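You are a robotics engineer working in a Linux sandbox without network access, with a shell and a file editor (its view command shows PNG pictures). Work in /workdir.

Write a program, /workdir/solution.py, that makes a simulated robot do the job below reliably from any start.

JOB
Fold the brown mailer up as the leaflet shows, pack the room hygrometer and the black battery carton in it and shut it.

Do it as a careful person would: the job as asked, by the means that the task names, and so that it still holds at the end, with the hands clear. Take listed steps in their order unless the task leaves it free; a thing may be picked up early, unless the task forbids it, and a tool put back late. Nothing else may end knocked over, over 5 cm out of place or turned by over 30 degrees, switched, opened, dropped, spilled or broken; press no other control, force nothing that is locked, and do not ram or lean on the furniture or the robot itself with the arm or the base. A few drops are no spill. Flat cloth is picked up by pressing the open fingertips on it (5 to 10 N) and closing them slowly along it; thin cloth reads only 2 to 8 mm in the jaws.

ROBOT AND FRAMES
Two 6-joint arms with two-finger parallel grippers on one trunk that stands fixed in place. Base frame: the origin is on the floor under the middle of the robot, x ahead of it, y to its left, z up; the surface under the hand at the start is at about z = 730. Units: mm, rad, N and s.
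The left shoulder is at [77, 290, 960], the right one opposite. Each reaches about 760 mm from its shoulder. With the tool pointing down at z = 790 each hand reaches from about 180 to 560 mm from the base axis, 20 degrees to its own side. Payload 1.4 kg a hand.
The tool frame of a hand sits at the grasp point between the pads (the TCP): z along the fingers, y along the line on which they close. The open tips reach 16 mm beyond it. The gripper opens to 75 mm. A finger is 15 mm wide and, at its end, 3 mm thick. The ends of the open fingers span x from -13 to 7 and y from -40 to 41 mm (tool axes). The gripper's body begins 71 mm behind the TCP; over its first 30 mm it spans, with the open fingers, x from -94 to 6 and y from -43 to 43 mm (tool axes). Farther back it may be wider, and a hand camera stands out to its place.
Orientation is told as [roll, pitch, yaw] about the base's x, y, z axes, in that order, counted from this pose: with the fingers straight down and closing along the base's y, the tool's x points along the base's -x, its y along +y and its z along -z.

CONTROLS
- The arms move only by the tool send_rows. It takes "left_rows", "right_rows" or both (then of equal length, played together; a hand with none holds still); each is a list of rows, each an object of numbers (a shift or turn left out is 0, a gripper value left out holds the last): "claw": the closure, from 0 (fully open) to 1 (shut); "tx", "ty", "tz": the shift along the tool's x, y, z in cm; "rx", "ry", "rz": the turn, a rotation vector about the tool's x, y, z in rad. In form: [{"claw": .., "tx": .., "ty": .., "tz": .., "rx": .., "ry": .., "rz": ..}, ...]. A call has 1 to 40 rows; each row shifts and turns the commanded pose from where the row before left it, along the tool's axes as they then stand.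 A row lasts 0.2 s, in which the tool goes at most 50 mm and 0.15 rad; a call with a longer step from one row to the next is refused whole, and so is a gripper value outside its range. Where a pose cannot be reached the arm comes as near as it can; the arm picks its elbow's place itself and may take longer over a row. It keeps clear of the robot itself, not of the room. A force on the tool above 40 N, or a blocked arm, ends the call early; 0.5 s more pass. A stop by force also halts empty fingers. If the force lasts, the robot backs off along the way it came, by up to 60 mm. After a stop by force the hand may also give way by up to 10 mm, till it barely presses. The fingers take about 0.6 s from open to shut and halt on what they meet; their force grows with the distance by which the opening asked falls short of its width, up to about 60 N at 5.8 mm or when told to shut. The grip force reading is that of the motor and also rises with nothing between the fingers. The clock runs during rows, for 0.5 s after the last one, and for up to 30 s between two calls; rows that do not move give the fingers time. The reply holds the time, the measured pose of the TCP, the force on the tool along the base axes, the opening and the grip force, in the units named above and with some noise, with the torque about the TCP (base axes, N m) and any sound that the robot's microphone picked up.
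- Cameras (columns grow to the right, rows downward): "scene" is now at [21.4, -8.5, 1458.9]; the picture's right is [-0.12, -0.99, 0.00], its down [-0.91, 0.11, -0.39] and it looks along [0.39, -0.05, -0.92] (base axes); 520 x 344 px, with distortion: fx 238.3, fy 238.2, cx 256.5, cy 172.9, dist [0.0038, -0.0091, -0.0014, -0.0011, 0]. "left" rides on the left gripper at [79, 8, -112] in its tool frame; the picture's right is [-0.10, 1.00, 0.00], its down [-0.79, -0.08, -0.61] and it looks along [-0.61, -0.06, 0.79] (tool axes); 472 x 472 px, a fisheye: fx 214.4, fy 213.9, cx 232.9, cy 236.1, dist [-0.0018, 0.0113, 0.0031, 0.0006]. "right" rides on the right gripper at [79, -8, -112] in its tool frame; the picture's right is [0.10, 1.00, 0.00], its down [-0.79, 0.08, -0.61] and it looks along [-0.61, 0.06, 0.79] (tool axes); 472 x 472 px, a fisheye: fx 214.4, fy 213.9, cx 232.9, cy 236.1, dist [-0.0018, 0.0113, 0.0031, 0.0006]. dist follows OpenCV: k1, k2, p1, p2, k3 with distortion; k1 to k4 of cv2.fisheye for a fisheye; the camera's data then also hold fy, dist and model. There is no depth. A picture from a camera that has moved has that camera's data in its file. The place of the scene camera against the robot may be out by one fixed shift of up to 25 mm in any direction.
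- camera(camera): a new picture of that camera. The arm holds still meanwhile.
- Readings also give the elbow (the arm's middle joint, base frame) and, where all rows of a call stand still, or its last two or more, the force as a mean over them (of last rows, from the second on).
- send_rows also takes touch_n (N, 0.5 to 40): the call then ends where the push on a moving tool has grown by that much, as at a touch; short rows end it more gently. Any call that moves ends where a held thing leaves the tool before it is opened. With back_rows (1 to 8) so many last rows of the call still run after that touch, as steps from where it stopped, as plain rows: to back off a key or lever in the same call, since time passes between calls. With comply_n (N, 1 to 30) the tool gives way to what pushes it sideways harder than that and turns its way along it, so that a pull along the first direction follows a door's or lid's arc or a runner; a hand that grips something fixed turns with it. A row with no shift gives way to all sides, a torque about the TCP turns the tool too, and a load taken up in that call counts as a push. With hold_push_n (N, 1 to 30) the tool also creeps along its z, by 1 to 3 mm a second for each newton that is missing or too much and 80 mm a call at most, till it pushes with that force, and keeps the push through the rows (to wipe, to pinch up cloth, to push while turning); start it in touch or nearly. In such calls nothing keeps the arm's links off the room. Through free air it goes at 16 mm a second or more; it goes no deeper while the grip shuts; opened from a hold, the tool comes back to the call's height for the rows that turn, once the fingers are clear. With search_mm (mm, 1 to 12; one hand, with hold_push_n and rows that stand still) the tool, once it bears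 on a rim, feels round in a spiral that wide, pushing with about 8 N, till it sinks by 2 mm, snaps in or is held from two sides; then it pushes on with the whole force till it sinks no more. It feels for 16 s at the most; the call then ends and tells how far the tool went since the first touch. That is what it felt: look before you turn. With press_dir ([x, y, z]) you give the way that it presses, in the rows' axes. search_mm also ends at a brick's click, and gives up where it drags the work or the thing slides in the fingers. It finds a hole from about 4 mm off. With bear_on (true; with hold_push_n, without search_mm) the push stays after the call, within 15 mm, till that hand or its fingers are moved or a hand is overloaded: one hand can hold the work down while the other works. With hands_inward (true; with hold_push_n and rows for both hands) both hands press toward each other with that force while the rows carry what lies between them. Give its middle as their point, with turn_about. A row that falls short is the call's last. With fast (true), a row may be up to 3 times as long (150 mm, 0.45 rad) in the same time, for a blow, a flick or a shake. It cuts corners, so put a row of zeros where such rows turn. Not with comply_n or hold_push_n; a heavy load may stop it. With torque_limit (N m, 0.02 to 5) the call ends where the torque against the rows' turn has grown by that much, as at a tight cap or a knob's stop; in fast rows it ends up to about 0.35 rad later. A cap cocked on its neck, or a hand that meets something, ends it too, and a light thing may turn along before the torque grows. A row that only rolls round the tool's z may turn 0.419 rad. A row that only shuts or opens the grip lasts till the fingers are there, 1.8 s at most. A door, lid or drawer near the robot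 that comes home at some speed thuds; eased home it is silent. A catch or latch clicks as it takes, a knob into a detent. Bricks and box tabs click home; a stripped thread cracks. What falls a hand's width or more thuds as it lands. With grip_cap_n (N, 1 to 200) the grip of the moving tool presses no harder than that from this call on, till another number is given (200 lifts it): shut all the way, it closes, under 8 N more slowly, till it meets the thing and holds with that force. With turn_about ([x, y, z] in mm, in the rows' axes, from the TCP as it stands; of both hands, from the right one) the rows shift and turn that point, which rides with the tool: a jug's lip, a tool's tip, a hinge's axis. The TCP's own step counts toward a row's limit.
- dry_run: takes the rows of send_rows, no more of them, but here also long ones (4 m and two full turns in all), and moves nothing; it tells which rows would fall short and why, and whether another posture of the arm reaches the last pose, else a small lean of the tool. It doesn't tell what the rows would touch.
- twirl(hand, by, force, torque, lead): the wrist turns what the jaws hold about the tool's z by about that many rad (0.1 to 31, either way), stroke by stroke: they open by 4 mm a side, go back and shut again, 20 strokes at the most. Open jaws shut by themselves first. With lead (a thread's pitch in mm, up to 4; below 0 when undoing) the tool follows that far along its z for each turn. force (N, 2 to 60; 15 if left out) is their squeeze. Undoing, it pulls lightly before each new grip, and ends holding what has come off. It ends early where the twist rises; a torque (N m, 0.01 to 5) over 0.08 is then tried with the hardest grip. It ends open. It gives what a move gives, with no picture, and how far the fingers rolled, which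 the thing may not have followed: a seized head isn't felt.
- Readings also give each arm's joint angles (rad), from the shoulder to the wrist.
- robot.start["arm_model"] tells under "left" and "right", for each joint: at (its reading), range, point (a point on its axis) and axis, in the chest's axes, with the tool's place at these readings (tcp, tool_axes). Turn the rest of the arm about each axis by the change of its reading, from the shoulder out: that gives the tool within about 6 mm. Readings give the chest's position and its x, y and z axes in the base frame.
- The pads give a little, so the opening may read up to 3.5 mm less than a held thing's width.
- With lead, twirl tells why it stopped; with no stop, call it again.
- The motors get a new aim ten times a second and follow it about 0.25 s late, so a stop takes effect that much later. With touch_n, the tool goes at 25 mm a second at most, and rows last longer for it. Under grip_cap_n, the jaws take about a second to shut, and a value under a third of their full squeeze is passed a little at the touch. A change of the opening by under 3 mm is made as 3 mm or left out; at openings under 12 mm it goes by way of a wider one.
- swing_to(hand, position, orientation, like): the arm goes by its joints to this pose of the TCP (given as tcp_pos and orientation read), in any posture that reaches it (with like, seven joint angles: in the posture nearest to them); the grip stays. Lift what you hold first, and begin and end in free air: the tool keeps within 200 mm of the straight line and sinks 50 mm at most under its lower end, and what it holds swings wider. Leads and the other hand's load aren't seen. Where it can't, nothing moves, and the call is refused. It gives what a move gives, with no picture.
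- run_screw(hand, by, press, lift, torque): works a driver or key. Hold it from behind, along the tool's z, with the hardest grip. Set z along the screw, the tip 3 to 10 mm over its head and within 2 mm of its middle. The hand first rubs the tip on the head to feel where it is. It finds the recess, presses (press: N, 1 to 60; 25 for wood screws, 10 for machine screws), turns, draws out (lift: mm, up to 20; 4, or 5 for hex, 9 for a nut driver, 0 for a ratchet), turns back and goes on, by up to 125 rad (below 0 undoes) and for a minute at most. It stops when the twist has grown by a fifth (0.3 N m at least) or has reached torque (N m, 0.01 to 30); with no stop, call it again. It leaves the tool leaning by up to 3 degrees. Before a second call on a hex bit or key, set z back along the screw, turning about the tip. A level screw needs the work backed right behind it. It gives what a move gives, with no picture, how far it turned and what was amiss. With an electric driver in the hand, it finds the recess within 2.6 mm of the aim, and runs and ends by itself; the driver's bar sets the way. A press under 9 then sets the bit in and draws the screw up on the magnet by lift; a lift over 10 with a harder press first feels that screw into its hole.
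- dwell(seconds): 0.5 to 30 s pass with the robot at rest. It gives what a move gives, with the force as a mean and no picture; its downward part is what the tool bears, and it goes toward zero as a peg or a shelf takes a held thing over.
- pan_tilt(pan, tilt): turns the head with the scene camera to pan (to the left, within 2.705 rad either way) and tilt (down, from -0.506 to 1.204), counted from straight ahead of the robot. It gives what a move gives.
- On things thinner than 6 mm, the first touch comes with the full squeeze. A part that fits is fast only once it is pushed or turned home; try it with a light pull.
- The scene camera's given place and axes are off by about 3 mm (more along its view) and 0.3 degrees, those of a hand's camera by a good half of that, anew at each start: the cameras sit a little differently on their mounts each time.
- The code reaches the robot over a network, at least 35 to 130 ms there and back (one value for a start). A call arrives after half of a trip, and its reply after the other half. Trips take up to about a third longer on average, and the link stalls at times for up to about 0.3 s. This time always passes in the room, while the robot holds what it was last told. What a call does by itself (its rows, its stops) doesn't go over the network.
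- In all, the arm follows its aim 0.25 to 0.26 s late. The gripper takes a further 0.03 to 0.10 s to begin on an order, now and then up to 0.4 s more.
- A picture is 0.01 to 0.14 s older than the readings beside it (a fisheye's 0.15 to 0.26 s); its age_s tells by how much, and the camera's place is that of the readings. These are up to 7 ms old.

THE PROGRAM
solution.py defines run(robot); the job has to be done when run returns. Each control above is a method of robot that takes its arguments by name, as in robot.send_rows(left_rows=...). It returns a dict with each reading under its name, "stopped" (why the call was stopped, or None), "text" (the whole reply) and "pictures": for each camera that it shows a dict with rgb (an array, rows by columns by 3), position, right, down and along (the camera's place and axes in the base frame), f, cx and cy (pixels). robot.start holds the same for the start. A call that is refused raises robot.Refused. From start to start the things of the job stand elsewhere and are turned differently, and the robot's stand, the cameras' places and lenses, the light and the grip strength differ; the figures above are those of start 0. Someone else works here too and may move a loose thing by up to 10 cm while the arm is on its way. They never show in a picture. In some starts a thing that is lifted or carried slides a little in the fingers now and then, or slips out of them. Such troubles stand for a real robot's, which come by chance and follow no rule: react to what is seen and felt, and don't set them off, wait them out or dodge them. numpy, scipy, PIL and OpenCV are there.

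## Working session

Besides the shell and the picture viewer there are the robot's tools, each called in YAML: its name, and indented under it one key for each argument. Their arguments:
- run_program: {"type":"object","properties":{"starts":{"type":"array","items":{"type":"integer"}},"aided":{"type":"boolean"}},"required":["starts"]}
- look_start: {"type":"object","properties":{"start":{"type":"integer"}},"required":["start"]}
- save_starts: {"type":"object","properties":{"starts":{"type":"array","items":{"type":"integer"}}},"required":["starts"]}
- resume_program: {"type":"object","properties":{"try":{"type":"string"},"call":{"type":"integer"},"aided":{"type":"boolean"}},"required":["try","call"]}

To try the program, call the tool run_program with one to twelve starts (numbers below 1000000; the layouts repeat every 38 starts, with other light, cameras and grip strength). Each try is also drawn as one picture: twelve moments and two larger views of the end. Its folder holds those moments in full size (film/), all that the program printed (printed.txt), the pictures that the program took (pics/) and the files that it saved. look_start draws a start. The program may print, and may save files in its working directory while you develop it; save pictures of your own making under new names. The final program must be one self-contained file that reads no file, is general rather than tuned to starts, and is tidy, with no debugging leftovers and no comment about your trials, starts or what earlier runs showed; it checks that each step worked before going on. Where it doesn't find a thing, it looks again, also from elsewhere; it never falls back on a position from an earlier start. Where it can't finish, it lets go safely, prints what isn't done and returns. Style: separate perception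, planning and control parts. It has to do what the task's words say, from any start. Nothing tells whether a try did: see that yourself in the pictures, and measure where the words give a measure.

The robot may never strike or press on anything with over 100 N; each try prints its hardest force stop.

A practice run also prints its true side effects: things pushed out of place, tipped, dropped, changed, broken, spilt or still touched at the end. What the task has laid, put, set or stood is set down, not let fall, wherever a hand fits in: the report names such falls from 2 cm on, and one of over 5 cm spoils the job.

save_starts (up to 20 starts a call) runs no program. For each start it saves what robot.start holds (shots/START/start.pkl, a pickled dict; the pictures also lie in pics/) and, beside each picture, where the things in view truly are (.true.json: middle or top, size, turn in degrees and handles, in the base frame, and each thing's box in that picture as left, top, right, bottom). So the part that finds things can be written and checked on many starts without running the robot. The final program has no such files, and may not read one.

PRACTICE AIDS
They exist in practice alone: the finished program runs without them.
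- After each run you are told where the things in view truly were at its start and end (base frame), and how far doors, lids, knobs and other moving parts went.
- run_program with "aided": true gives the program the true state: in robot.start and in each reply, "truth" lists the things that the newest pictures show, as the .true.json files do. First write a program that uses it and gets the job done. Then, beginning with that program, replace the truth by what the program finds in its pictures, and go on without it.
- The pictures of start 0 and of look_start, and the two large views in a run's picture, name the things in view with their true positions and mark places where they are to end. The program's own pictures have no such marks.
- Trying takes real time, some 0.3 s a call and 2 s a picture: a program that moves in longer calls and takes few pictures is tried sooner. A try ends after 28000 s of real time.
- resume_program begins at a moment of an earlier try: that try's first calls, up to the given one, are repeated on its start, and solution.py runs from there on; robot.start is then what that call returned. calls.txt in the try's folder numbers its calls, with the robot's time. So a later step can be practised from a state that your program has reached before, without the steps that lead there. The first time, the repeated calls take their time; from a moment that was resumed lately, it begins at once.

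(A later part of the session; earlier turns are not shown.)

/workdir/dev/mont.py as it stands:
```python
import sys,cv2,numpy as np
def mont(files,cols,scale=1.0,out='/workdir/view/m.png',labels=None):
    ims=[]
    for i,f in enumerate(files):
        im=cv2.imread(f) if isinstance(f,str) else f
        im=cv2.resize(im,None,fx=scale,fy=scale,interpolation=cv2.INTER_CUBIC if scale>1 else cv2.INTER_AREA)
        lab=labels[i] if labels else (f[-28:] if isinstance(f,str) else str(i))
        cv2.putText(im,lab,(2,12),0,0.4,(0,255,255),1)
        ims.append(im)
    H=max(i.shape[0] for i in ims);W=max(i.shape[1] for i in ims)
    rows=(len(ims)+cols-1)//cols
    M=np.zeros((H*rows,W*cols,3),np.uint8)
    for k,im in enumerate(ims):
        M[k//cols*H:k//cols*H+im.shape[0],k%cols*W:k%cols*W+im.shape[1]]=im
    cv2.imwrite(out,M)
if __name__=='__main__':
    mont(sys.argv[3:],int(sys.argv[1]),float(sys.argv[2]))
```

View /workdir/view/m1.png

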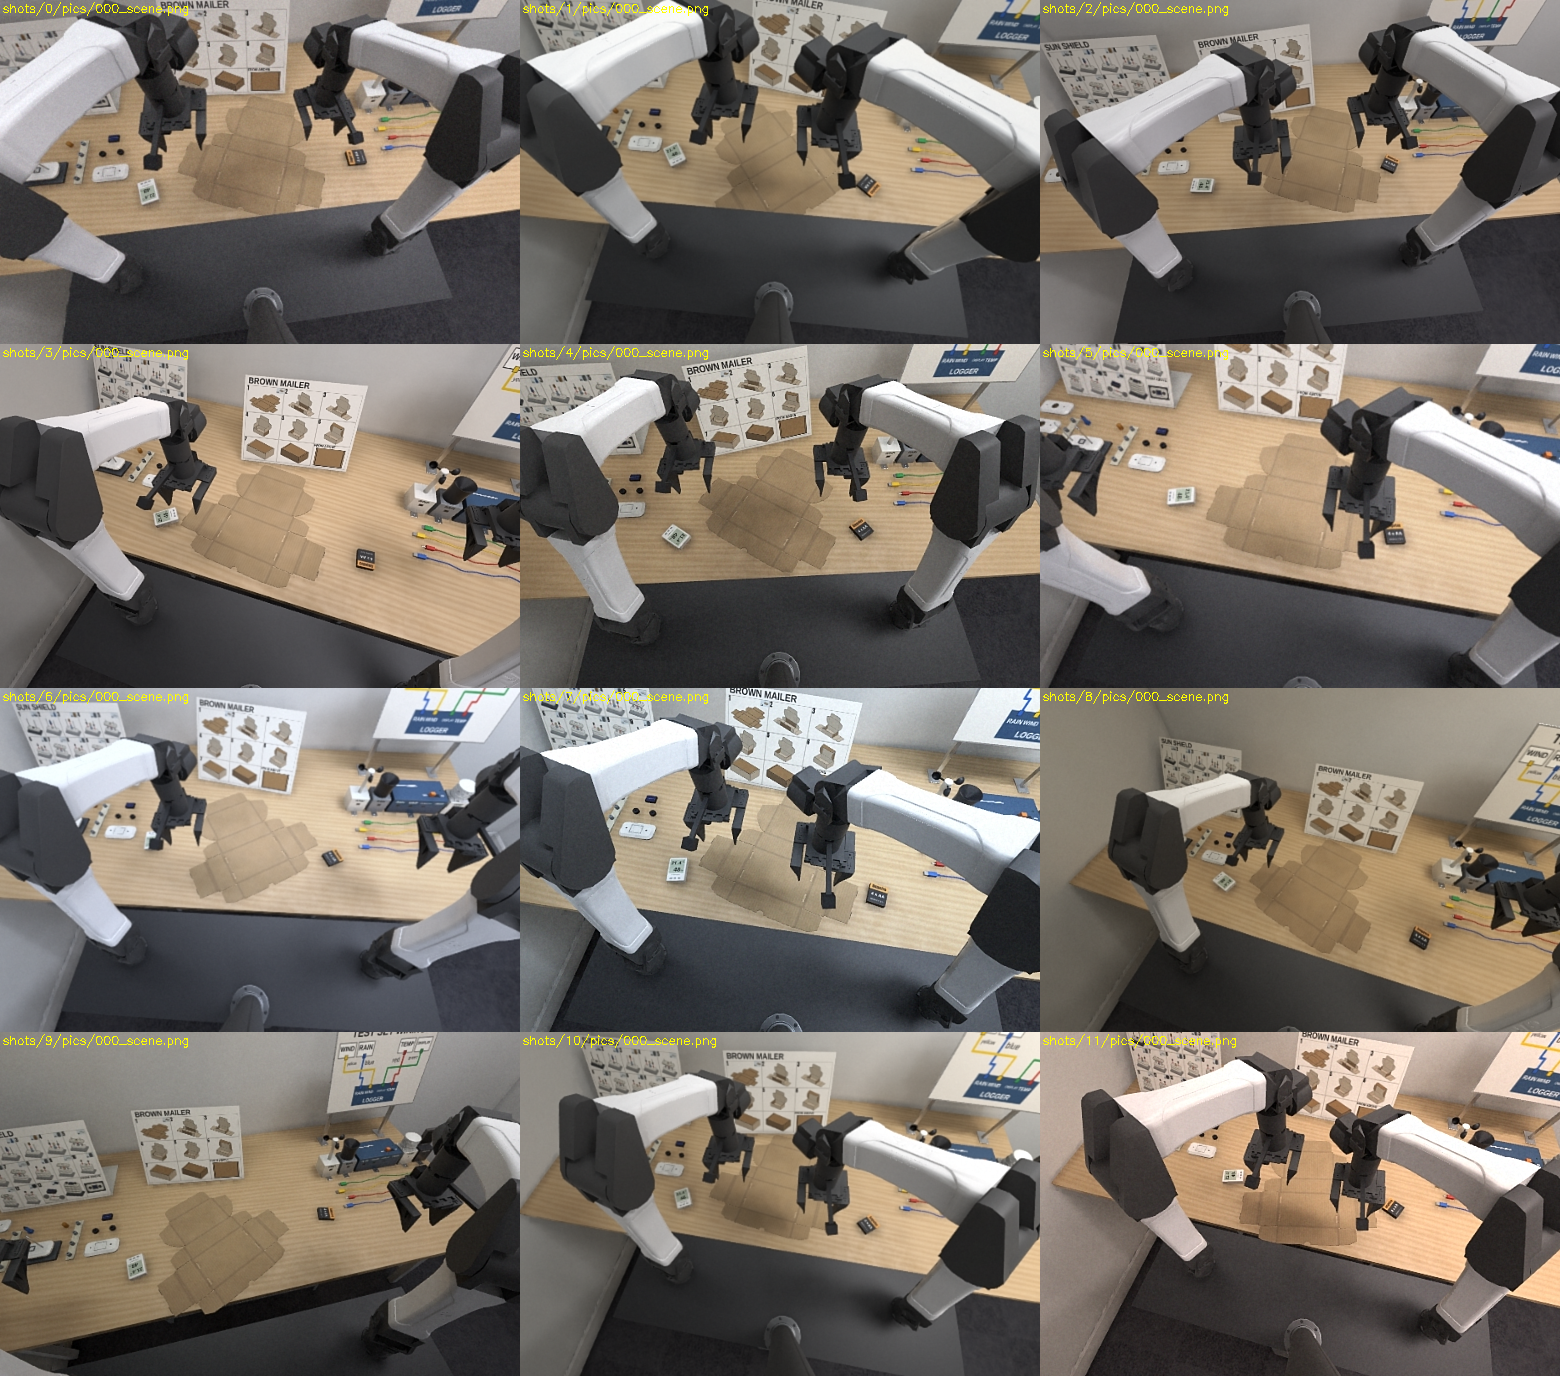

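View /workdir/view/m.png

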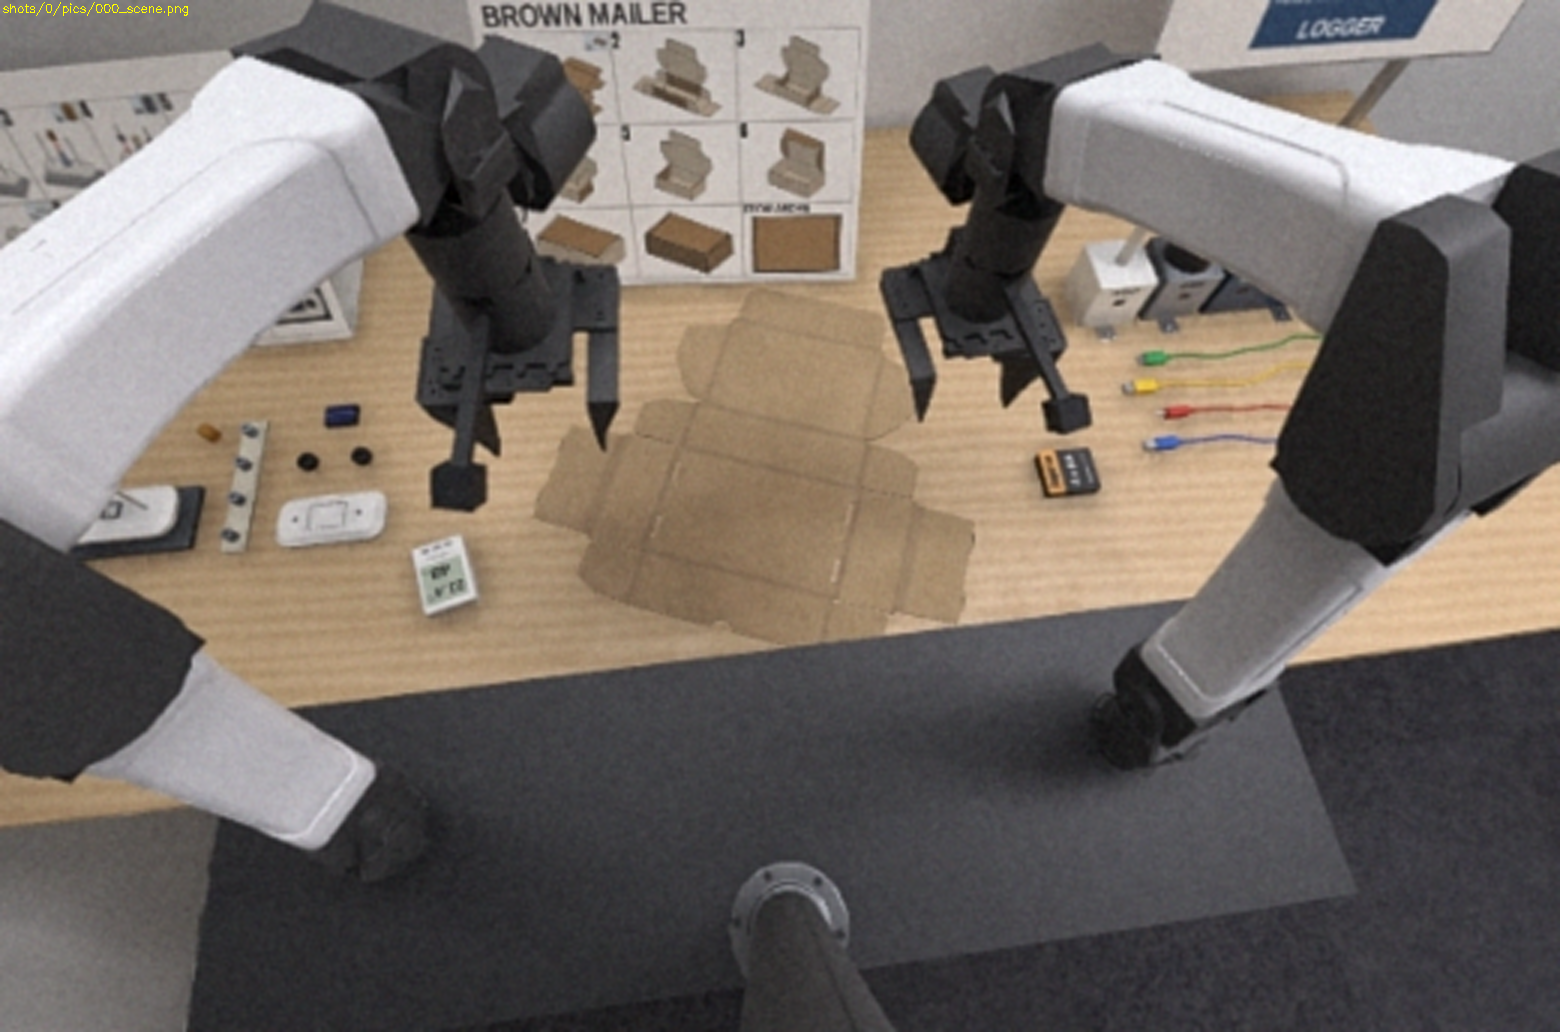

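```bash
cd /workdir; python3 dev/mont.py 3 1 shots/{12,16,19,21,22,29,30,31,34,35,36,37}/pics/000_scene.png; python3 - <<'E'
import json
for s in [3,9,16]:
    for c in ['scene','left','right']:
      t=json.load(open(f'/workdir/shots/{s}/pics/000_{c}.true.json'))['things']
      print(s,c,[x['name'].replace('brown mailer','BM') for x in t])
E
```

```text
3 scene ['BM', 'room hygrometer', 'BM inside', 'black battery carton', 'BM left front ear', 'blue plug', 'BM left outer wall', 'BM left wall top', 'BM left inner wall', 'red plug', 'BM front wall', 'yellow plug', 'BM left back ear', 'green plug', 'BM back wall', 'BM right front ear']
3 left ['BM', 'room hygrometer', 'BM inside', 'black battery carton', 'BM left front ear', 'blue plug', 'BM left outer wall', 'BM left wall top', 'BM left inner wall', 'red plug', 'BM front wall', 'yellow plug', 'BM left back ear', 'green plug', 'BM back wall', 'BM right front ear']
3 right ['BM', 'room hygrometer', 'BM inside', 'black battery carton', 'BM left front ear', 'blue plug', 'BM left outer wall', 'BM left wall top', 'BM left inner wall', 'red plug', 'BM front wall', 'yellow plug', 'BM left back ear', 'green plug', 'BM back wall', 'BM right front ear']
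9 scene ['BM', 'room hygrometer', 'BM inside', 'black battery carton', 'spacer', 'shield roof', 'spacer', 'shield base', 'right peg strip', 'spacer', 'thumb nut', 'thumb nut', 'blue plug', 'BM left inner wall', 'bronze filter cap', 'solar cell']
9 left ['BM', 'room hygrometer', 'BM inside', 'black battery carton', 'spacer', 'shield roof', 'spacer', 'shield base', 'right peg strip', 'spacer', 'thumb nut', 'thumb nut', 'blue plug', 'BM left inner wall', 'bronze filter cap', 'solar cell']
9 right ['BM', 'room hygrometer', 'BM inside', 'black battery carton', 'spacer', 'shield roof', 'spacer', 'shield base', 'right peg strip', 'spacer', 'thumb nut', 'thumb nut', 'blue plug', 'BM left inner wall', 'bronze filter cap', 'solar cell']
16 scene ['BM', 'room hygrometer', 'BM inside', 'black battery carton', 'BM right outer wall', 'BM right wall top', 'BM right front ear', 'BM right inner wall', 'BM right lid wing', 'BM right back ear', 'BM front wall', 'BM lid', 'BM back wall', 'BM tuck flap', 'BM left lid wing', 'BM left outer wall']
16 left ['BM', 'room hygrometer', 'BM inside', 'black battery carton', 'BM right outer wall', 'BM right wall top', 'BM right front ear', 'BM right inner wall', 'BM right lid wing', 'BM right back ear', 'BM front wall', 'BM lid', 'BM back wall', 'BM tuck flap', 'BM left lid wing', 'BM left outer wall']
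16 right ['BM', 'room hygrometer', 'BM inside', 'black battery carton', 'BM right outer wall', 'BM right wall top', 'BM right front ear', 'BM right inner wall', 'BM right lid wing', 'BM right back ear', 'BM front wall', 'BM lid', 'BM back wall', 'BM tuck flap', 'BM left lid wing', 'BM left outer wall']
```

View /workdir/view/m.png

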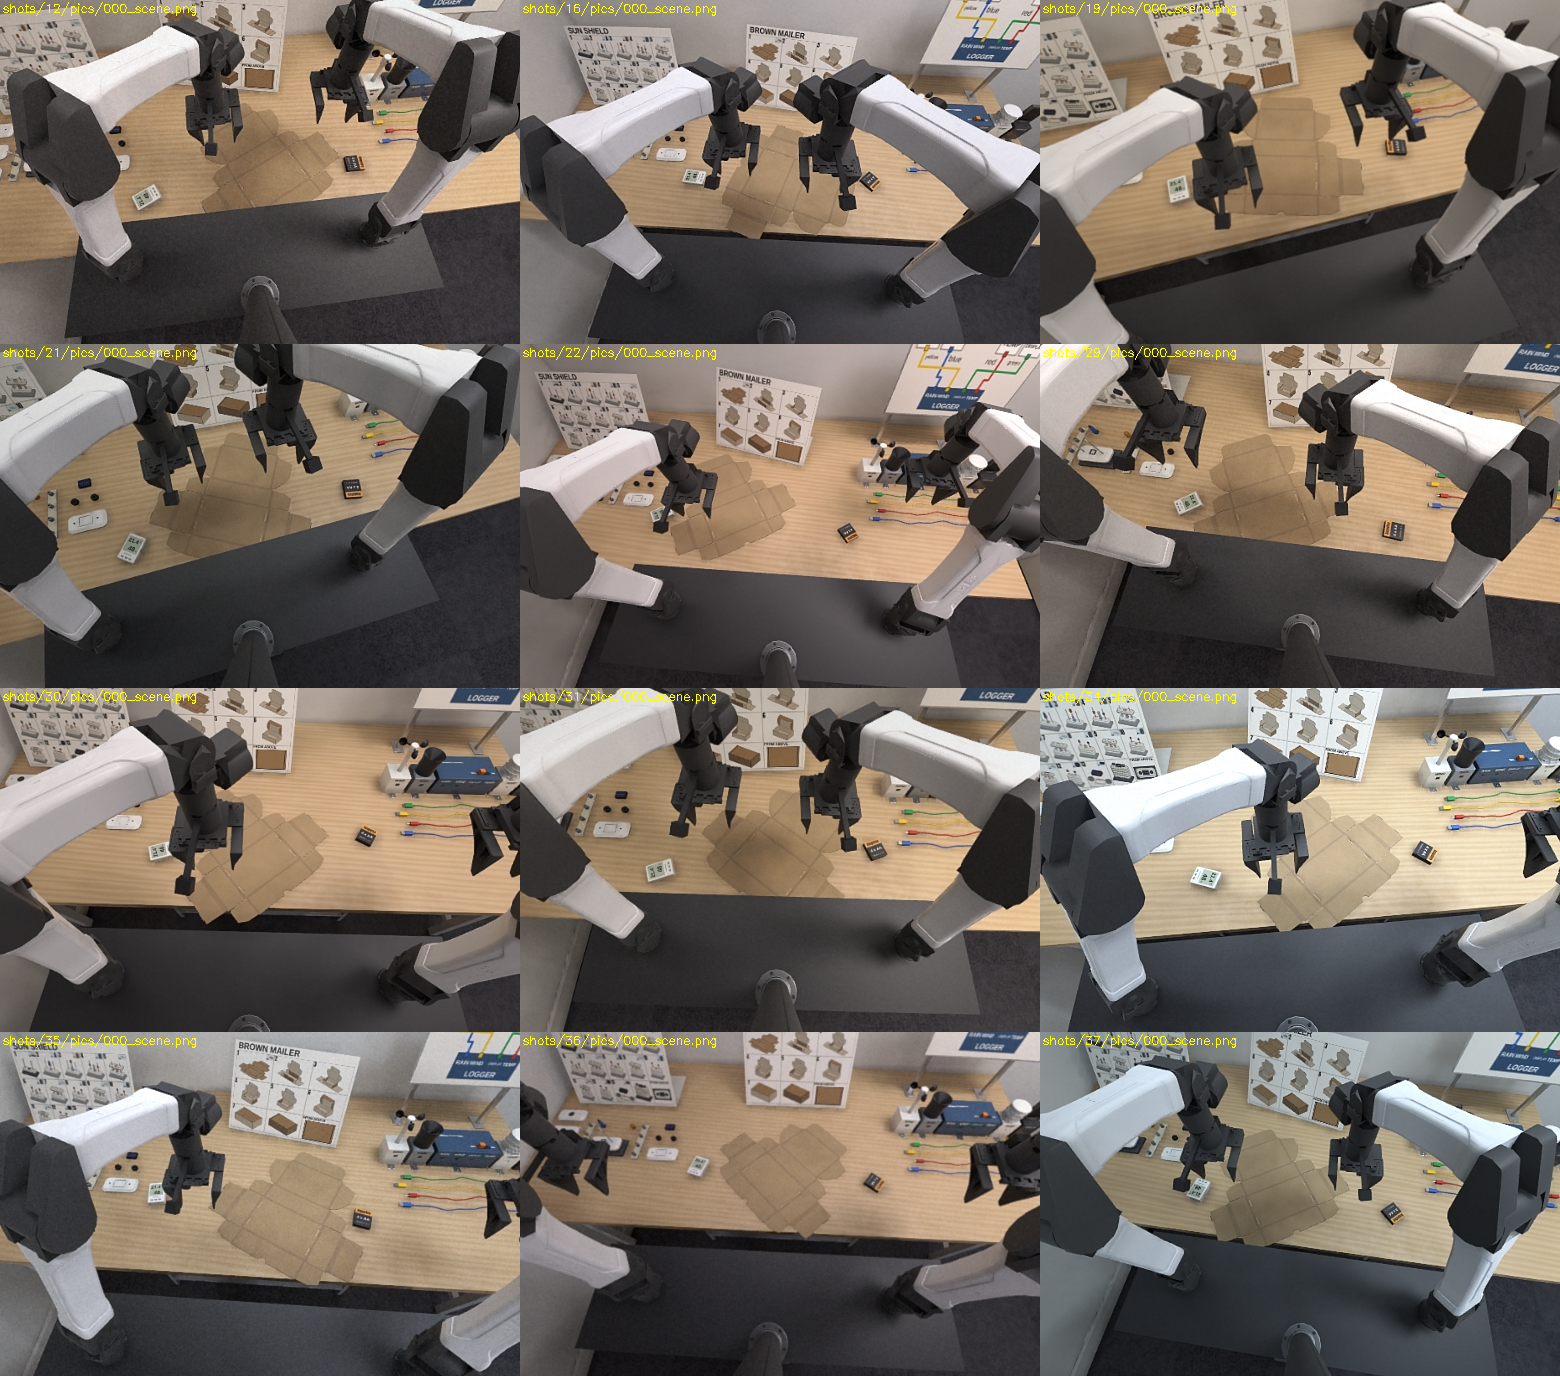

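```bash
cd /workdir; cat > solution.py <<'E'
import numpy as np, os, sys, time
from scipy.spatial.transform import Rotation as Ro
R0=np.diag([-1.,1,-1])
def rot(o): return Ro.from_euler('xyz',o).as_matrix()@R0
def pose(r,h): return np.array(r[h+'_tcp_pos']),rot(r[h+'_orientation'])
def rows(p,R,p1,R1,claw=None,step=40,astep=0.14):
    rv=Ro.from_matrix(R.T@R1).as_rotvec()
    n=int(max(1,np.ceil(np.linalg.norm(p1-p)/step),np.ceil(np.linalg.norm(rv)/astep)))
    out=[];Rc=R
    for i in range(n):
        d=Rc.T@(p1-p)/n/10
        w=dict(tx=d[0],ty=d[1],tz=d[2],rx=rv[0]/n,ry=rv[1]/n,rz=rv[2]/n)
        if claw is not None: w['claw']=claw
        out.append({k:float(v) for k,v in w.items()}); Rc=Rc@Ro.from_rotvec(rv/n).as_matrix()
    return out
def run(robot):
    print(os.getcwd(), os.listdir('.'), os.path.exists('/workdir/dev'), [a for a in dir(robot) if a[0]!='_'])
    r=robot.start
    print(r.get('truth'))
    cmd={h:pose(r,h) for h in ('left','right')}
    def go(h,p,o,claw=None):
        p=np.array(p,float);R=rot(o)
        r=robot.send_rows(**{h+'_rows':rows(*cmd[h],p,R,claw)})
        cmd[h]=(p,R)
        print('GO',h,p,o,'->',r[h+'_tcp_pos'],r[h+'_orientation'],r[h+'_force'],r['stopped'],r['time_s'],list(r['pictures']))
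        return r
    r=go('left',[330,350,950],[0,0,0])
    print(r['text']); print(r.keys())
    r=go('right',[450,-30,950],[0,0,0])
    r=go('right',[560,-20,920],[0,-0.6,0])
    r=robot.camera(camera='right'); print(r['text'])
    r=go('right',[600,-10,900],[0,-0.9,0])
    r=robot.camera(camera='right')
    r=go('right',[600,-10,850],[0,-1.2,0])
    r=robot.camera(camera='right')
    r=go('right',[600,-10,900],[0,-1.5,0])
    r=robot.camera(camera='right')
    r=go('right',[600,-10,850],[0,-1.8,0])
    r=robot.camera(camera='right')
    r=go('right',[480,-50,900],[0,-0.5,0])
    r=go('right',[400,-50,900],[0,0,0])
    r=robot.camera(camera='right')
    r=go('right',[330,-50,820],[0,0,0])
    r=robot.camera(camera='right')
    r=robot.camera(camera='scene')
    for i in range(4):
        r=robot.send_rows(right_rows=[{}]*2); print(r['right_tcp_pos'],r['right_force'],r['time_s'])
    r=robot.pan_tilt(pan=0,tilt=0.75)
    r=go('right',[330,-350,950],[0,0,0])
    r=robot.camera(camera='scene')
E
```

```text
(no output)
```

run_program:
  starts: [0]
  aided: true

```text
start 0: the program ran to its end; ended at 23 s after 25 calls; force stops 0; side effects: none; picture: runs/003_start0/film.png
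truly, at the start (base frame, mm): brown mailer middle [339.0, -16.0, 731.0], turned -112.0 degrees; room hygrometer middle [310.0, 317.0, 740.0], turned 104.0 degrees; brown mailer inside top [343.0, -17.0, 733.0], turned -112.0 degrees; black battery carton middle [350.0, -377.0, 738.0], turned -1.0 degrees; brown mailer right back ear middle [379.0, -177.0, 731.0], turned to 0.0 degrees (shut 90.0, open 0.0); brown mailer right wall top middle [274.0, -178.0, 731.0], turned to 0.0 degrees (shut 90.0, open 0.0); brown mailer right outer wall middle [287.0, -146.0, 731.0], turned to 0.0 degrees (shut 90.0, open 0.0); brown mailer right inner wall middle [261.0, -210.0, 731.0], turned to 0.0 degrees (shut 90.0, open 0.0); brown mailer right lid wing middle [476.0, -201.0, 731.0], turned to 0.0 degrees (shut 90.0, open 0.0); brown mailer right front ear middle [199.0, -105.0, 731.0], turned to -0.0 degrees (shut 90.0, open 0.0); brown mailer back wall middle [430.0, -52.0, 731.0], turned to -0.0 degrees (shut 90.0, open 0.0); brown mailer left front ear middle [300.0, 146.0, 731.0], turned to -0.0 degrees (shut 90.0, open 0.0); brown mailer left outer wall middle [391.0, 114.0, 731.0], turned to 0.0 degrees (shut 90.0, open 0.0); brown mailer left wall top middle [404.0, 147.0, 731.0], turned to 0.0 degrees (shut 90.0, open 0.0); brown mailer lid middle [520.0, -88.0, 731.0], turned to 0.0 degrees (shut 90.0, open 0.0); brown mailer left inner wall middle [417.0, 179.0, 731.0], turned to 0.0 degrees (shut 90.0, open 0.0)
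truly, at the end (base frame, mm): brown mailer middle [339.0, -16.0, 731.0], turned -112.0 degrees; room hygrometer middle [310.0, 317.0, 740.0], turned 104.0 degrees; brown mailer inside top [343.0, -17.0, 733.0], turned -112.0 degrees; black battery carton middle [350.0, -377.0, 738.0], turned -1.0 degrees; shield roof middle [395.0, 448.0, 738.0], turned -90.0 degrees; thumb nut middle [468.0, 420.0, 737.0], turned -90.0 degrees; blue plug middle [374.0, -500.0, 736.0], turned 0.0 degrees; thumb nut middle [468.0, 480.0, 737.0], turned -90.0 degrees; spacer middle [384.0, 550.0, 743.0], turned -90.0 degrees; brown mailer left inner wall middle [417.0, 179.0, 731.0], turned to 0.0 degrees (shut 90.0, open 0.0); brown mailer left front ear middle [300.0, 146.0, 731.0], turned to -0.0 degrees (shut 90.0, open 0.0); spacer middle [428.0, 550.0, 743.0], turned -90.0 degrees; red plug middle [413.0, -528.0, 736.0], turned 0.0 degrees; yellow plug middle [452.0, -500.0, 736.0], turned 0.0 degrees; solar cell middle [528.0, 450.0, 735.0], turned -90.0 degrees; brown mailer left wall top middle [404.0, 147.0, 731.0], turned to 0.0 degrees (shut 90.0, open 0.0)
truly, parts that move: brown mailer right back ear turns from 90 (shut) to 0 (open) degrees: 0 at the start, 0 to 0 on the way, 0 at the end; brown mailer right wall top turns from 90 (shut) to 0 (open) degrees: 0 at the start, 0 to 0 on the way, 0 at the end; brown mailer right outer wall turns from 90 (shut) to 0 (open) degrees: 0 at the start, 0 to 0 on the way, 0 at the end; brown mailer right inner wall turns from 90 (shut) to 0 (open) degrees: 0 at the start, 0 to 0 on the way, 0 at the end; brown mailer right lid wing turns from 90 (shut) to 0 (open) degrees: 0 at the start, 0 to 0 on the way, 0 at the end; brown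 mailer right front ear turns from 90 (shut) to 0 (open) degrees: -0 at the start, -0 to -0 on the way, -0 at the end; brown mailer back wall turns from 90 (shut) to 0 (open) degrees: -0 at the start, -0 to -0 on the way, -0 at the end; brown mailer left front ear turns from 90 (shut) to 0 (open) degrees: -0 at the start, -0 to -0 on the way, -0 at the end
.3, -0.4, 1.1]
left_wrist_torque: [0.01, 0.04, 0.08]
left_finger_gap: 75.0
left_finger_force: 0.1
left_joint angles: [-0.152, 0.166, 0.0, 1.735, 1.229, 1.585, -0.124]
left_elbow: [123.1, 310.2, 1219.8]
right_tcp_pos: [337.9, -203.4, 940.7]
right_orientation: [0.004, 0.0, 0.005]
right_force: [-0.4, 0.0, 0.2]
right_wrist_torque: [-0.02, 0.0, 0.02]
right_finger_gap: 75.0
right_finger_force: 0.0
right_joint angles: [0.29, 0.255, 0.0, 1.695, 1.194, 1.567, 0.284]
right_elbow: [143.0, -274.9, 1215.9]
left joints allow a turn about the tool's z of: [1.92, -2.269]
chest position: [-0.1, -0.1, 959.8]
chest axes: [[1.0, 0.0, 0.0], [0.0, 1.0, 0.0], [0.0, 0.0, 1.0]]
head pan, tilt: [-0.126, 1.169]
dict_keys(['stopped', 'text', 'time_s', 'left_tcp_pos', 'left_orientation', 'left_force', 'left_wrist_torque', 'left_finger_gap', 'left_finger_force', 'left_joint angles', 'left_elbow', 'right_tcp_pos', 'right_orientation', 'right_force', 'right_wrist_torque', 'right_finger_gap', 'right_finger_force', 'right_joint angles', 'right_elbow', "left joints allow a turn about the tool's z of", 'chest position', 'chest axes', 'head pan, tilt', 'truth', 'pictures'])
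GO right [450. -30. 950.] [0, 0, 0] -> [423.4, -72.3, 951.3] [0.017, -0.024, 0.016] [-5.0, -4.0, -1.6] None 3.3 []
GO right [560. -20. 920.] [0, -0.6, 0] -> [523.5, -65.5, 901.6] [-0.009, -0.532, 0.0] [4.4, 2.4, -0.1] None 4.9 []
taken
GO right [600. -10. 900.] [0, -0.9, 0] -> [565.9, -54.3, 883.8] [-0.004, -0.845, 0.007] [2.1, 1.5, 0.1] None 6.1 []
GO right [600. -10. 850.] [0, -1.2, 0] -> [569.1, -53.1, 845.0] [0.011, -1.161, 0.0] [0.0, 0.1, 0.3] None 7.3 []
GO right [600. -10. 900.] [0, -1.5, 0] -> [574.2, -52.1, 894.5] [0.131, -1.477, -0.122] [1.7, 0.2, 1.4] None 8.5 []
GO right [600. -10. 850.] [0, -1.8, 0] -> [571.4, -54.1, 858.9] [-3.087, -1.47, 3.094] [-0.9, -1.4, 2.2] None 9.7 []
GO right [480. -50. 900.] [0, -0.5, 0] -> [465.2, -89.9, 936.7] [0.007, -0.466, 0.007] [-4.6, -2.0, -1.0] None 12.3 []
GO right [400. -50. 900.] [0, 0, 0] -> [381.9, -91.6, 937.7] [-0.003, 0.058, 0.016] [-4.3, -2.8, -1.7] None 13.6 []
GO right [330. -50. 820.] [0, 0, 0] -> [292.8, -102.2, 858.5] [-0.042, 0.143, 0.011] [2.4, 1.9, -2.5] None 14.8 []
[299.2, -97.0, 856.3] [3.2, 2.9, -0.5] 15.9
[299.2, -97.0, 856.4] [3.3, 1.1, -0.8] 16.9
[299.2, -97.0, 856.4] [2.0, 1.1, -0.4] 17.8
[299.1, -97.0, 856.4] [2.5, 1.2, -0.1] 18.8
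GO right [ 330. -350.  950.] [0, 0, 0] -> [314.2, -387.5, 992.7] [-0.003, 0.066, -0.028] [-3.3, 0.7, -1.6] None 22.5 []
```

```bash
cd /workdir; ls runs/003_start0 runs/003_start0/*/; head -c 1500 runs/003_start0/printed.txt; echo; grep -n GO runs/003_start0/printed.txt; cat runs/003_start0/calls.txt | cut -c1-300
```

```text
runs/003_start0:
calls.txt
film
film.png
pics
printed.txt
solution.py

runs/003_start0/film/:
00_0s.png
01_6s.png
02_6s.png
03_12s.png
04_12s.png
05_15s.png
06_15s.png
07_20s.png
08_20s.png
09_23s.png
10_23s.png
11_23s.png

runs/003_start0/pics/:
000_left.json
000_left.png
000_right.json
000_right.png
000_scene.json
000_scene.png
004_right.json
004_right.png
007_right.json
007_right.png
009_right.json
009_right.png
011_right.json
011_right.png
013_right.json
013_right.png
017_right.json
017_right.png
019_right.json
019_right.png
020_scene.json
020_scene.png
028_scene.json
028_scene.png
/workdir/runs/003_start0 ['.link', 'solution.py', 'printed.txt', 'pics'] True ['Refused', 'start']
[{'name': 'brown mailer', 'centre': [339.0, -16.0, 731.0], 'size': [216.0, 133.0, 3.0], 'yaw': -112.0, 'tilt': 0, 'foot_top_z': [730.0, 733.0]}, {'name': 'room hygrometer', 'centre': [310.0, 317.0, 740.0], 'size': [54.0, 78.0, 20.0], 'yaw': 104.0, 'tilt': 0, 'foot_top_z': [730.0, 750.0]}, {'name': 'brown mailer inside', 'top': [343.0, -17.0, 733.0], 'size': [172.0, 106.0], 'yaw': -112.0}, {'name': 'black battery carton', 'centre': [350.0, -377.0, 738.0], 'size': [52.0, 60.0, 17.0], 'yaw': -1.0, 'tilt': 0, 'foot_top_z': [730.0, 747.0]}, {'name': 'brown mailer right back ear', 'centre': [379.0, -177.0, 731.0], 'handles': [[366.0, -198.0, 731.0]], 'moves': 'turns', 'axis': [-0.93, 0.37, 0.0], 'pivot': [392.0, -150.0, 731.0], 'now': 0.0, 'shut_open': [90.0, 0.0]}, {'name':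 'brown mailer right wall top', 'centre': [274.0, -178.0, 731.0], 'moves': 'turns', 'axis': [-0.93, 0.37, 0.0], 'pivot': [276.0, -175.0, 731.0], 'now': 0.0, 'shut_open': [90.0, 0.0]}, {'name': 'brown mailer right outer wall', 'centre': [287.0, -146.0, 731.0], 'moves': 'turns', 'axis': [-0.93, 0.37, 0.0], 'pivot': [299.0, -116.0, 731.0], 'now': 0.0, 'shut_open': [90.0, 0.0]}, {'name': 'brown mailer right inner wall', 'centre': [261.0, -210.0, 731.0], 'handles': [[253.0, -231.0, 731.0]], 'moves': 'turns', 'axis': [-0.93, 0.37, 0.0], 'pivot': [273.0, -181.0, 731.0], 'now': 0.0, 'shut_open': [90.0, 0.0]}, {'name': 'bro
3:GO left [330. 350. 950.] [0, 0, 0] -> [329.4, 349.1, 956.8] [0.015, -0.009, 0.028] [-0.3, -0.4, 1.1] None 1.8 []
26:GO right [450. -30. 950.] [0, 0, 0] -> [423.4, -72.3, 951.3] [0.017, -0.024, 0.016] [-5.0, -4.0, -1.6] None 3.3 []
27:GO right [560. -20. 920.] [0, -0.6, 0] -> [523.5, -65.5, 901.6] [-0.009, -0.532, 0.0] [4.4, 2.4, -0.1] None 4.9 []
29:GO right [600. -10. 900.] [0, -0.9, 0] -> [565.9, -54.3, 883.8] [-0.004, -0.845, 0.007] [2.1, 1.5, 0.1] None 6.1 []
30:GO right [600. -10. 850.] [0, -1.2, 0] -> [569.1, -53.1, 845.0] [0.011, -1.161, 0.0] [0.0, 0.1, 0.3] None 7.3 []
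31:GO right [600. -10. 900.] [0, -1.5, 0] -> [574.2, -52.1, 894.5] [0.131, -1.477, -0.122] [1.7, 0.2, 1.4] None 8.5 []
32:GO right [600. -10. 850.] [0, -1.8, 0] -> [571.4, -54.1, 858.9] [-3.087, -1.47, 3.094] [-0.9, -1.4, 2.2] None 9.7 []
33:GO right [480. -50. 900.] [0, -0.5, 0] -> [465.2, -89.9, 936.7] [0.007, -0.466, 0.007] [-4.6, -2.0, -1.0] None 12.3 []
34:GO right [400. -50. 900.] [0, 0, 0] -> [381.9, -91.6, 937.7] [-0.003, 0.058, 0.016] [-4.3, -2.8, -1.7] None 13.6 []
35:GO right [330. -50. 820.] [0, 0, 0] -> [292.8, -102.2, 858.5] [-0.042, 0.143, 0.011] [2.4, 1.9, -2.5] None 14.8 []
40:GO right [ 330. -350.  950.] [0, 0, 0] -> [314.2, -387.5, 992.7] [-0.003, 0.066, -0.028] [-3.3, 0.7, -1.6] None 22.5 []
1 1.8 s send_rows
2 3.3 s send_rows
3 4.9 s send_rows
4 4.9 s camera
5 6.1 s send_rows
6 6.1 s camera
7 7.3 s send_rows
8 7.3 s camera
9 8.5 s send_rows
10 8.5 s camera
11 9.7 s send_rows
12 9.7 s camera
13 12.3 s send_rows
14 13.6 s send_rows
15 13.7 s camera
16 14.8 s send_rows
17 14.9 s camera
18 14.9 s camera
19 15.9 s send_rows
20 16.9 s send_rows
21 17.8 s send_rows
22 18.8 s send_rows
23 20.1 s pan_tilt
24 22.5 s send_rows
25 22.5 s camera
```

View /workdir/runs/003_start0/film.png

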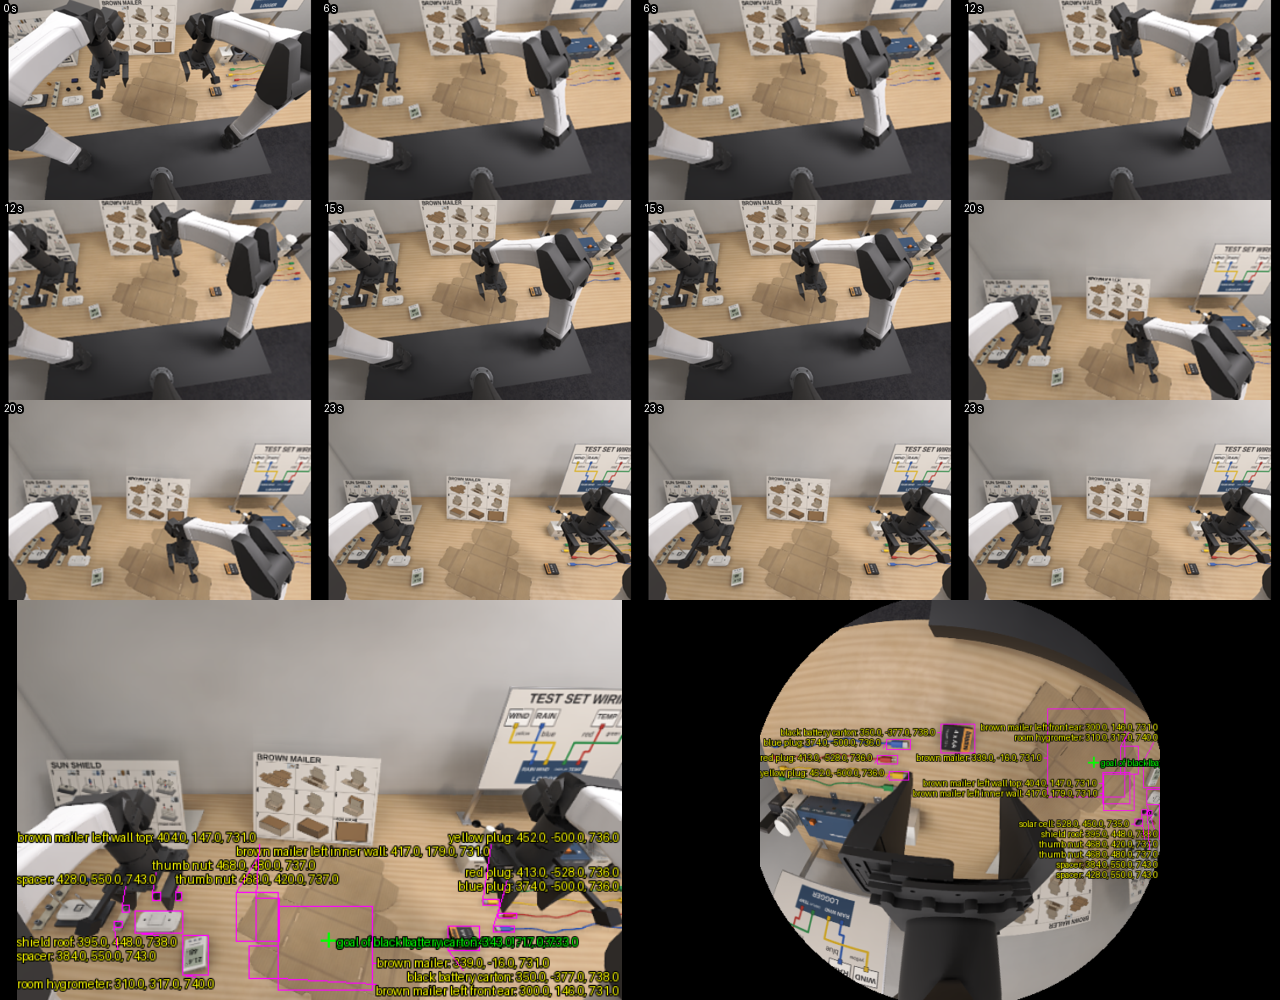

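```bash
cd /workdir; python3 dev/mont.py 3 1.1 runs/003_start0/pics/0{04,07,09,11,13,17}_right.png; python3 - <<'E'
import cv2
im=cv2.imread('/workdir/runs/003_start0/pics/013_right.png')
cv2.imwrite('/workdir/view/a.png',cv2.resize(im[::-1,::-1],None,fx=3,fy=3,interpolation=cv2.INTER_CUBIC))
E
```

```text
(no output)
```

View /workdir/view/m.png

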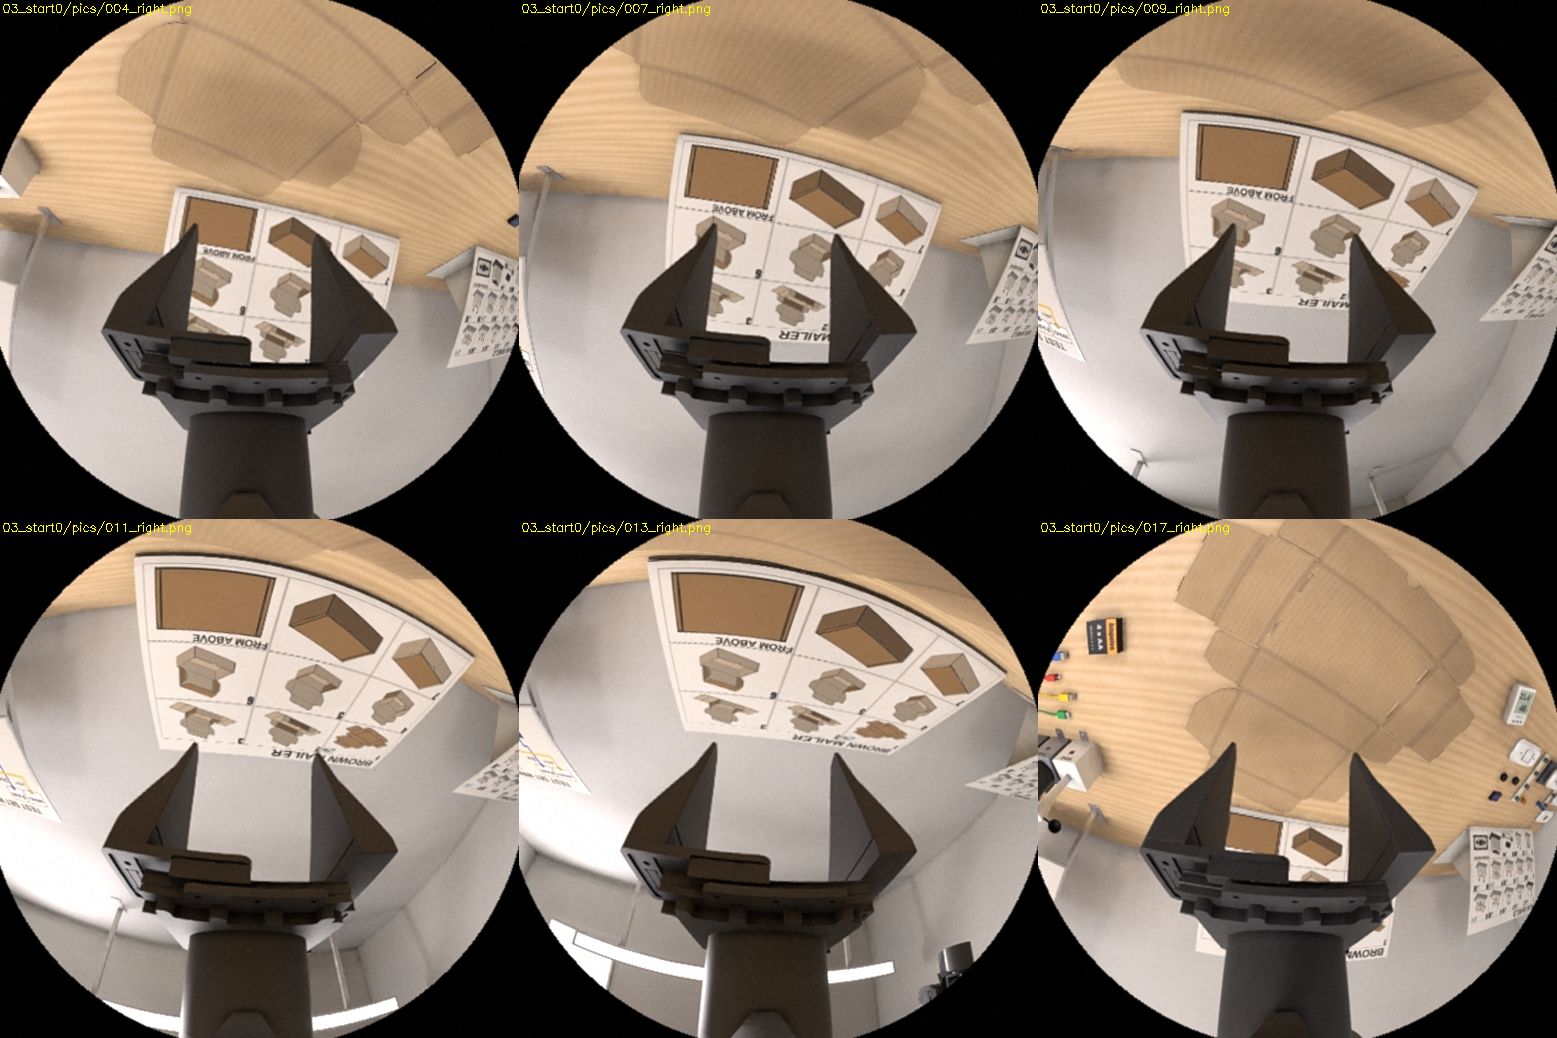

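```bash
cd /workdir; python3 - <<'E'
s=open('solution.py').read()
s=s[:s.index('def run')]+'''
def run(robot):
    r=robot.start
    last={'r':r}
    def say(r,h):
        t=[l for l in r['text'].split('\\n') if not (l.startswith(('left_','right_','chest','head','time_s')) or 'joints allow' in l)]
        print('   ->',r[h+'_tcp_pos'],r[h+'_orientation'],r[h+'_force'],r['stopped'],r['time_s'],t)
    def go(h,p,o,claw=None,step=40):
        p=np.array(p,float);R=rot(o)
        print('GO',h,p,o)
        r=robot.send_rows(**{h+'_rows':rows(*pose(last['r'],h),p,R,claw,step)}); say(r,h)
        r=robot.send_rows(**{h+'_rows':[{}]*2}); say(r,h)
        last['r']=r
        return r
    r=go('left',[330,350,950],[0,0,0])
    r=go('right',[450,-30,950],[0,0,0])
    r=go('right',[450,-30,950],[0,0,0])
    r=go('right',[450,-30,950],[0,0,0])
    r=go('right',[560,20,1000],[0,-1.2,0],step=20)
    r=go('right',[660,40,1040],[0,-1.3,0],step=20)
    r=robot.camera(camera='right')
    r=go('right',[690,80,1040],[0,-1.3,0],step=20)
    r=robot.camera(camera='right')
    r=go('right',[690,-20,1040],[0,-1.3,0],step=20)
    r=robot.camera(camera='right')
    r=go('right',[660,-20,980],[0,-1.4,0],step=20)
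    r=robot.camera(camera='right')
    r=go('right',[660,80,980],[0,-1.4,0],step=20)
    r=robot.camera(camera='right')
    r=go('right',[640,80,900],[0,-1.4,0],step=20)
    r=robot.camera(camera='right')
    r=go('right',[450,-30,950],[0,0,0],step=20)
    for i in range(8):
        r=robot.send_rows(right_rows=[dict(tx=.2)]); say(r,'right')
    for i in range(8):
        r=robot.send_rows(right_rows=[dict(tx=-.2)]); say(r,'right')
    for i in range(6):
        r=robot.send_rows(right_rows=[dict(tz=.2)]); say(r,'right')
    for i in range(6):
        r=robot.send_rows(right_rows=[dict(ty=.2)]); say(r,'right')
    print(robot.dry_run(right_rows=[dict(tx=-30)]))
'''
open('solution.py','w').write(s)
E
```

```text
(no output)
```

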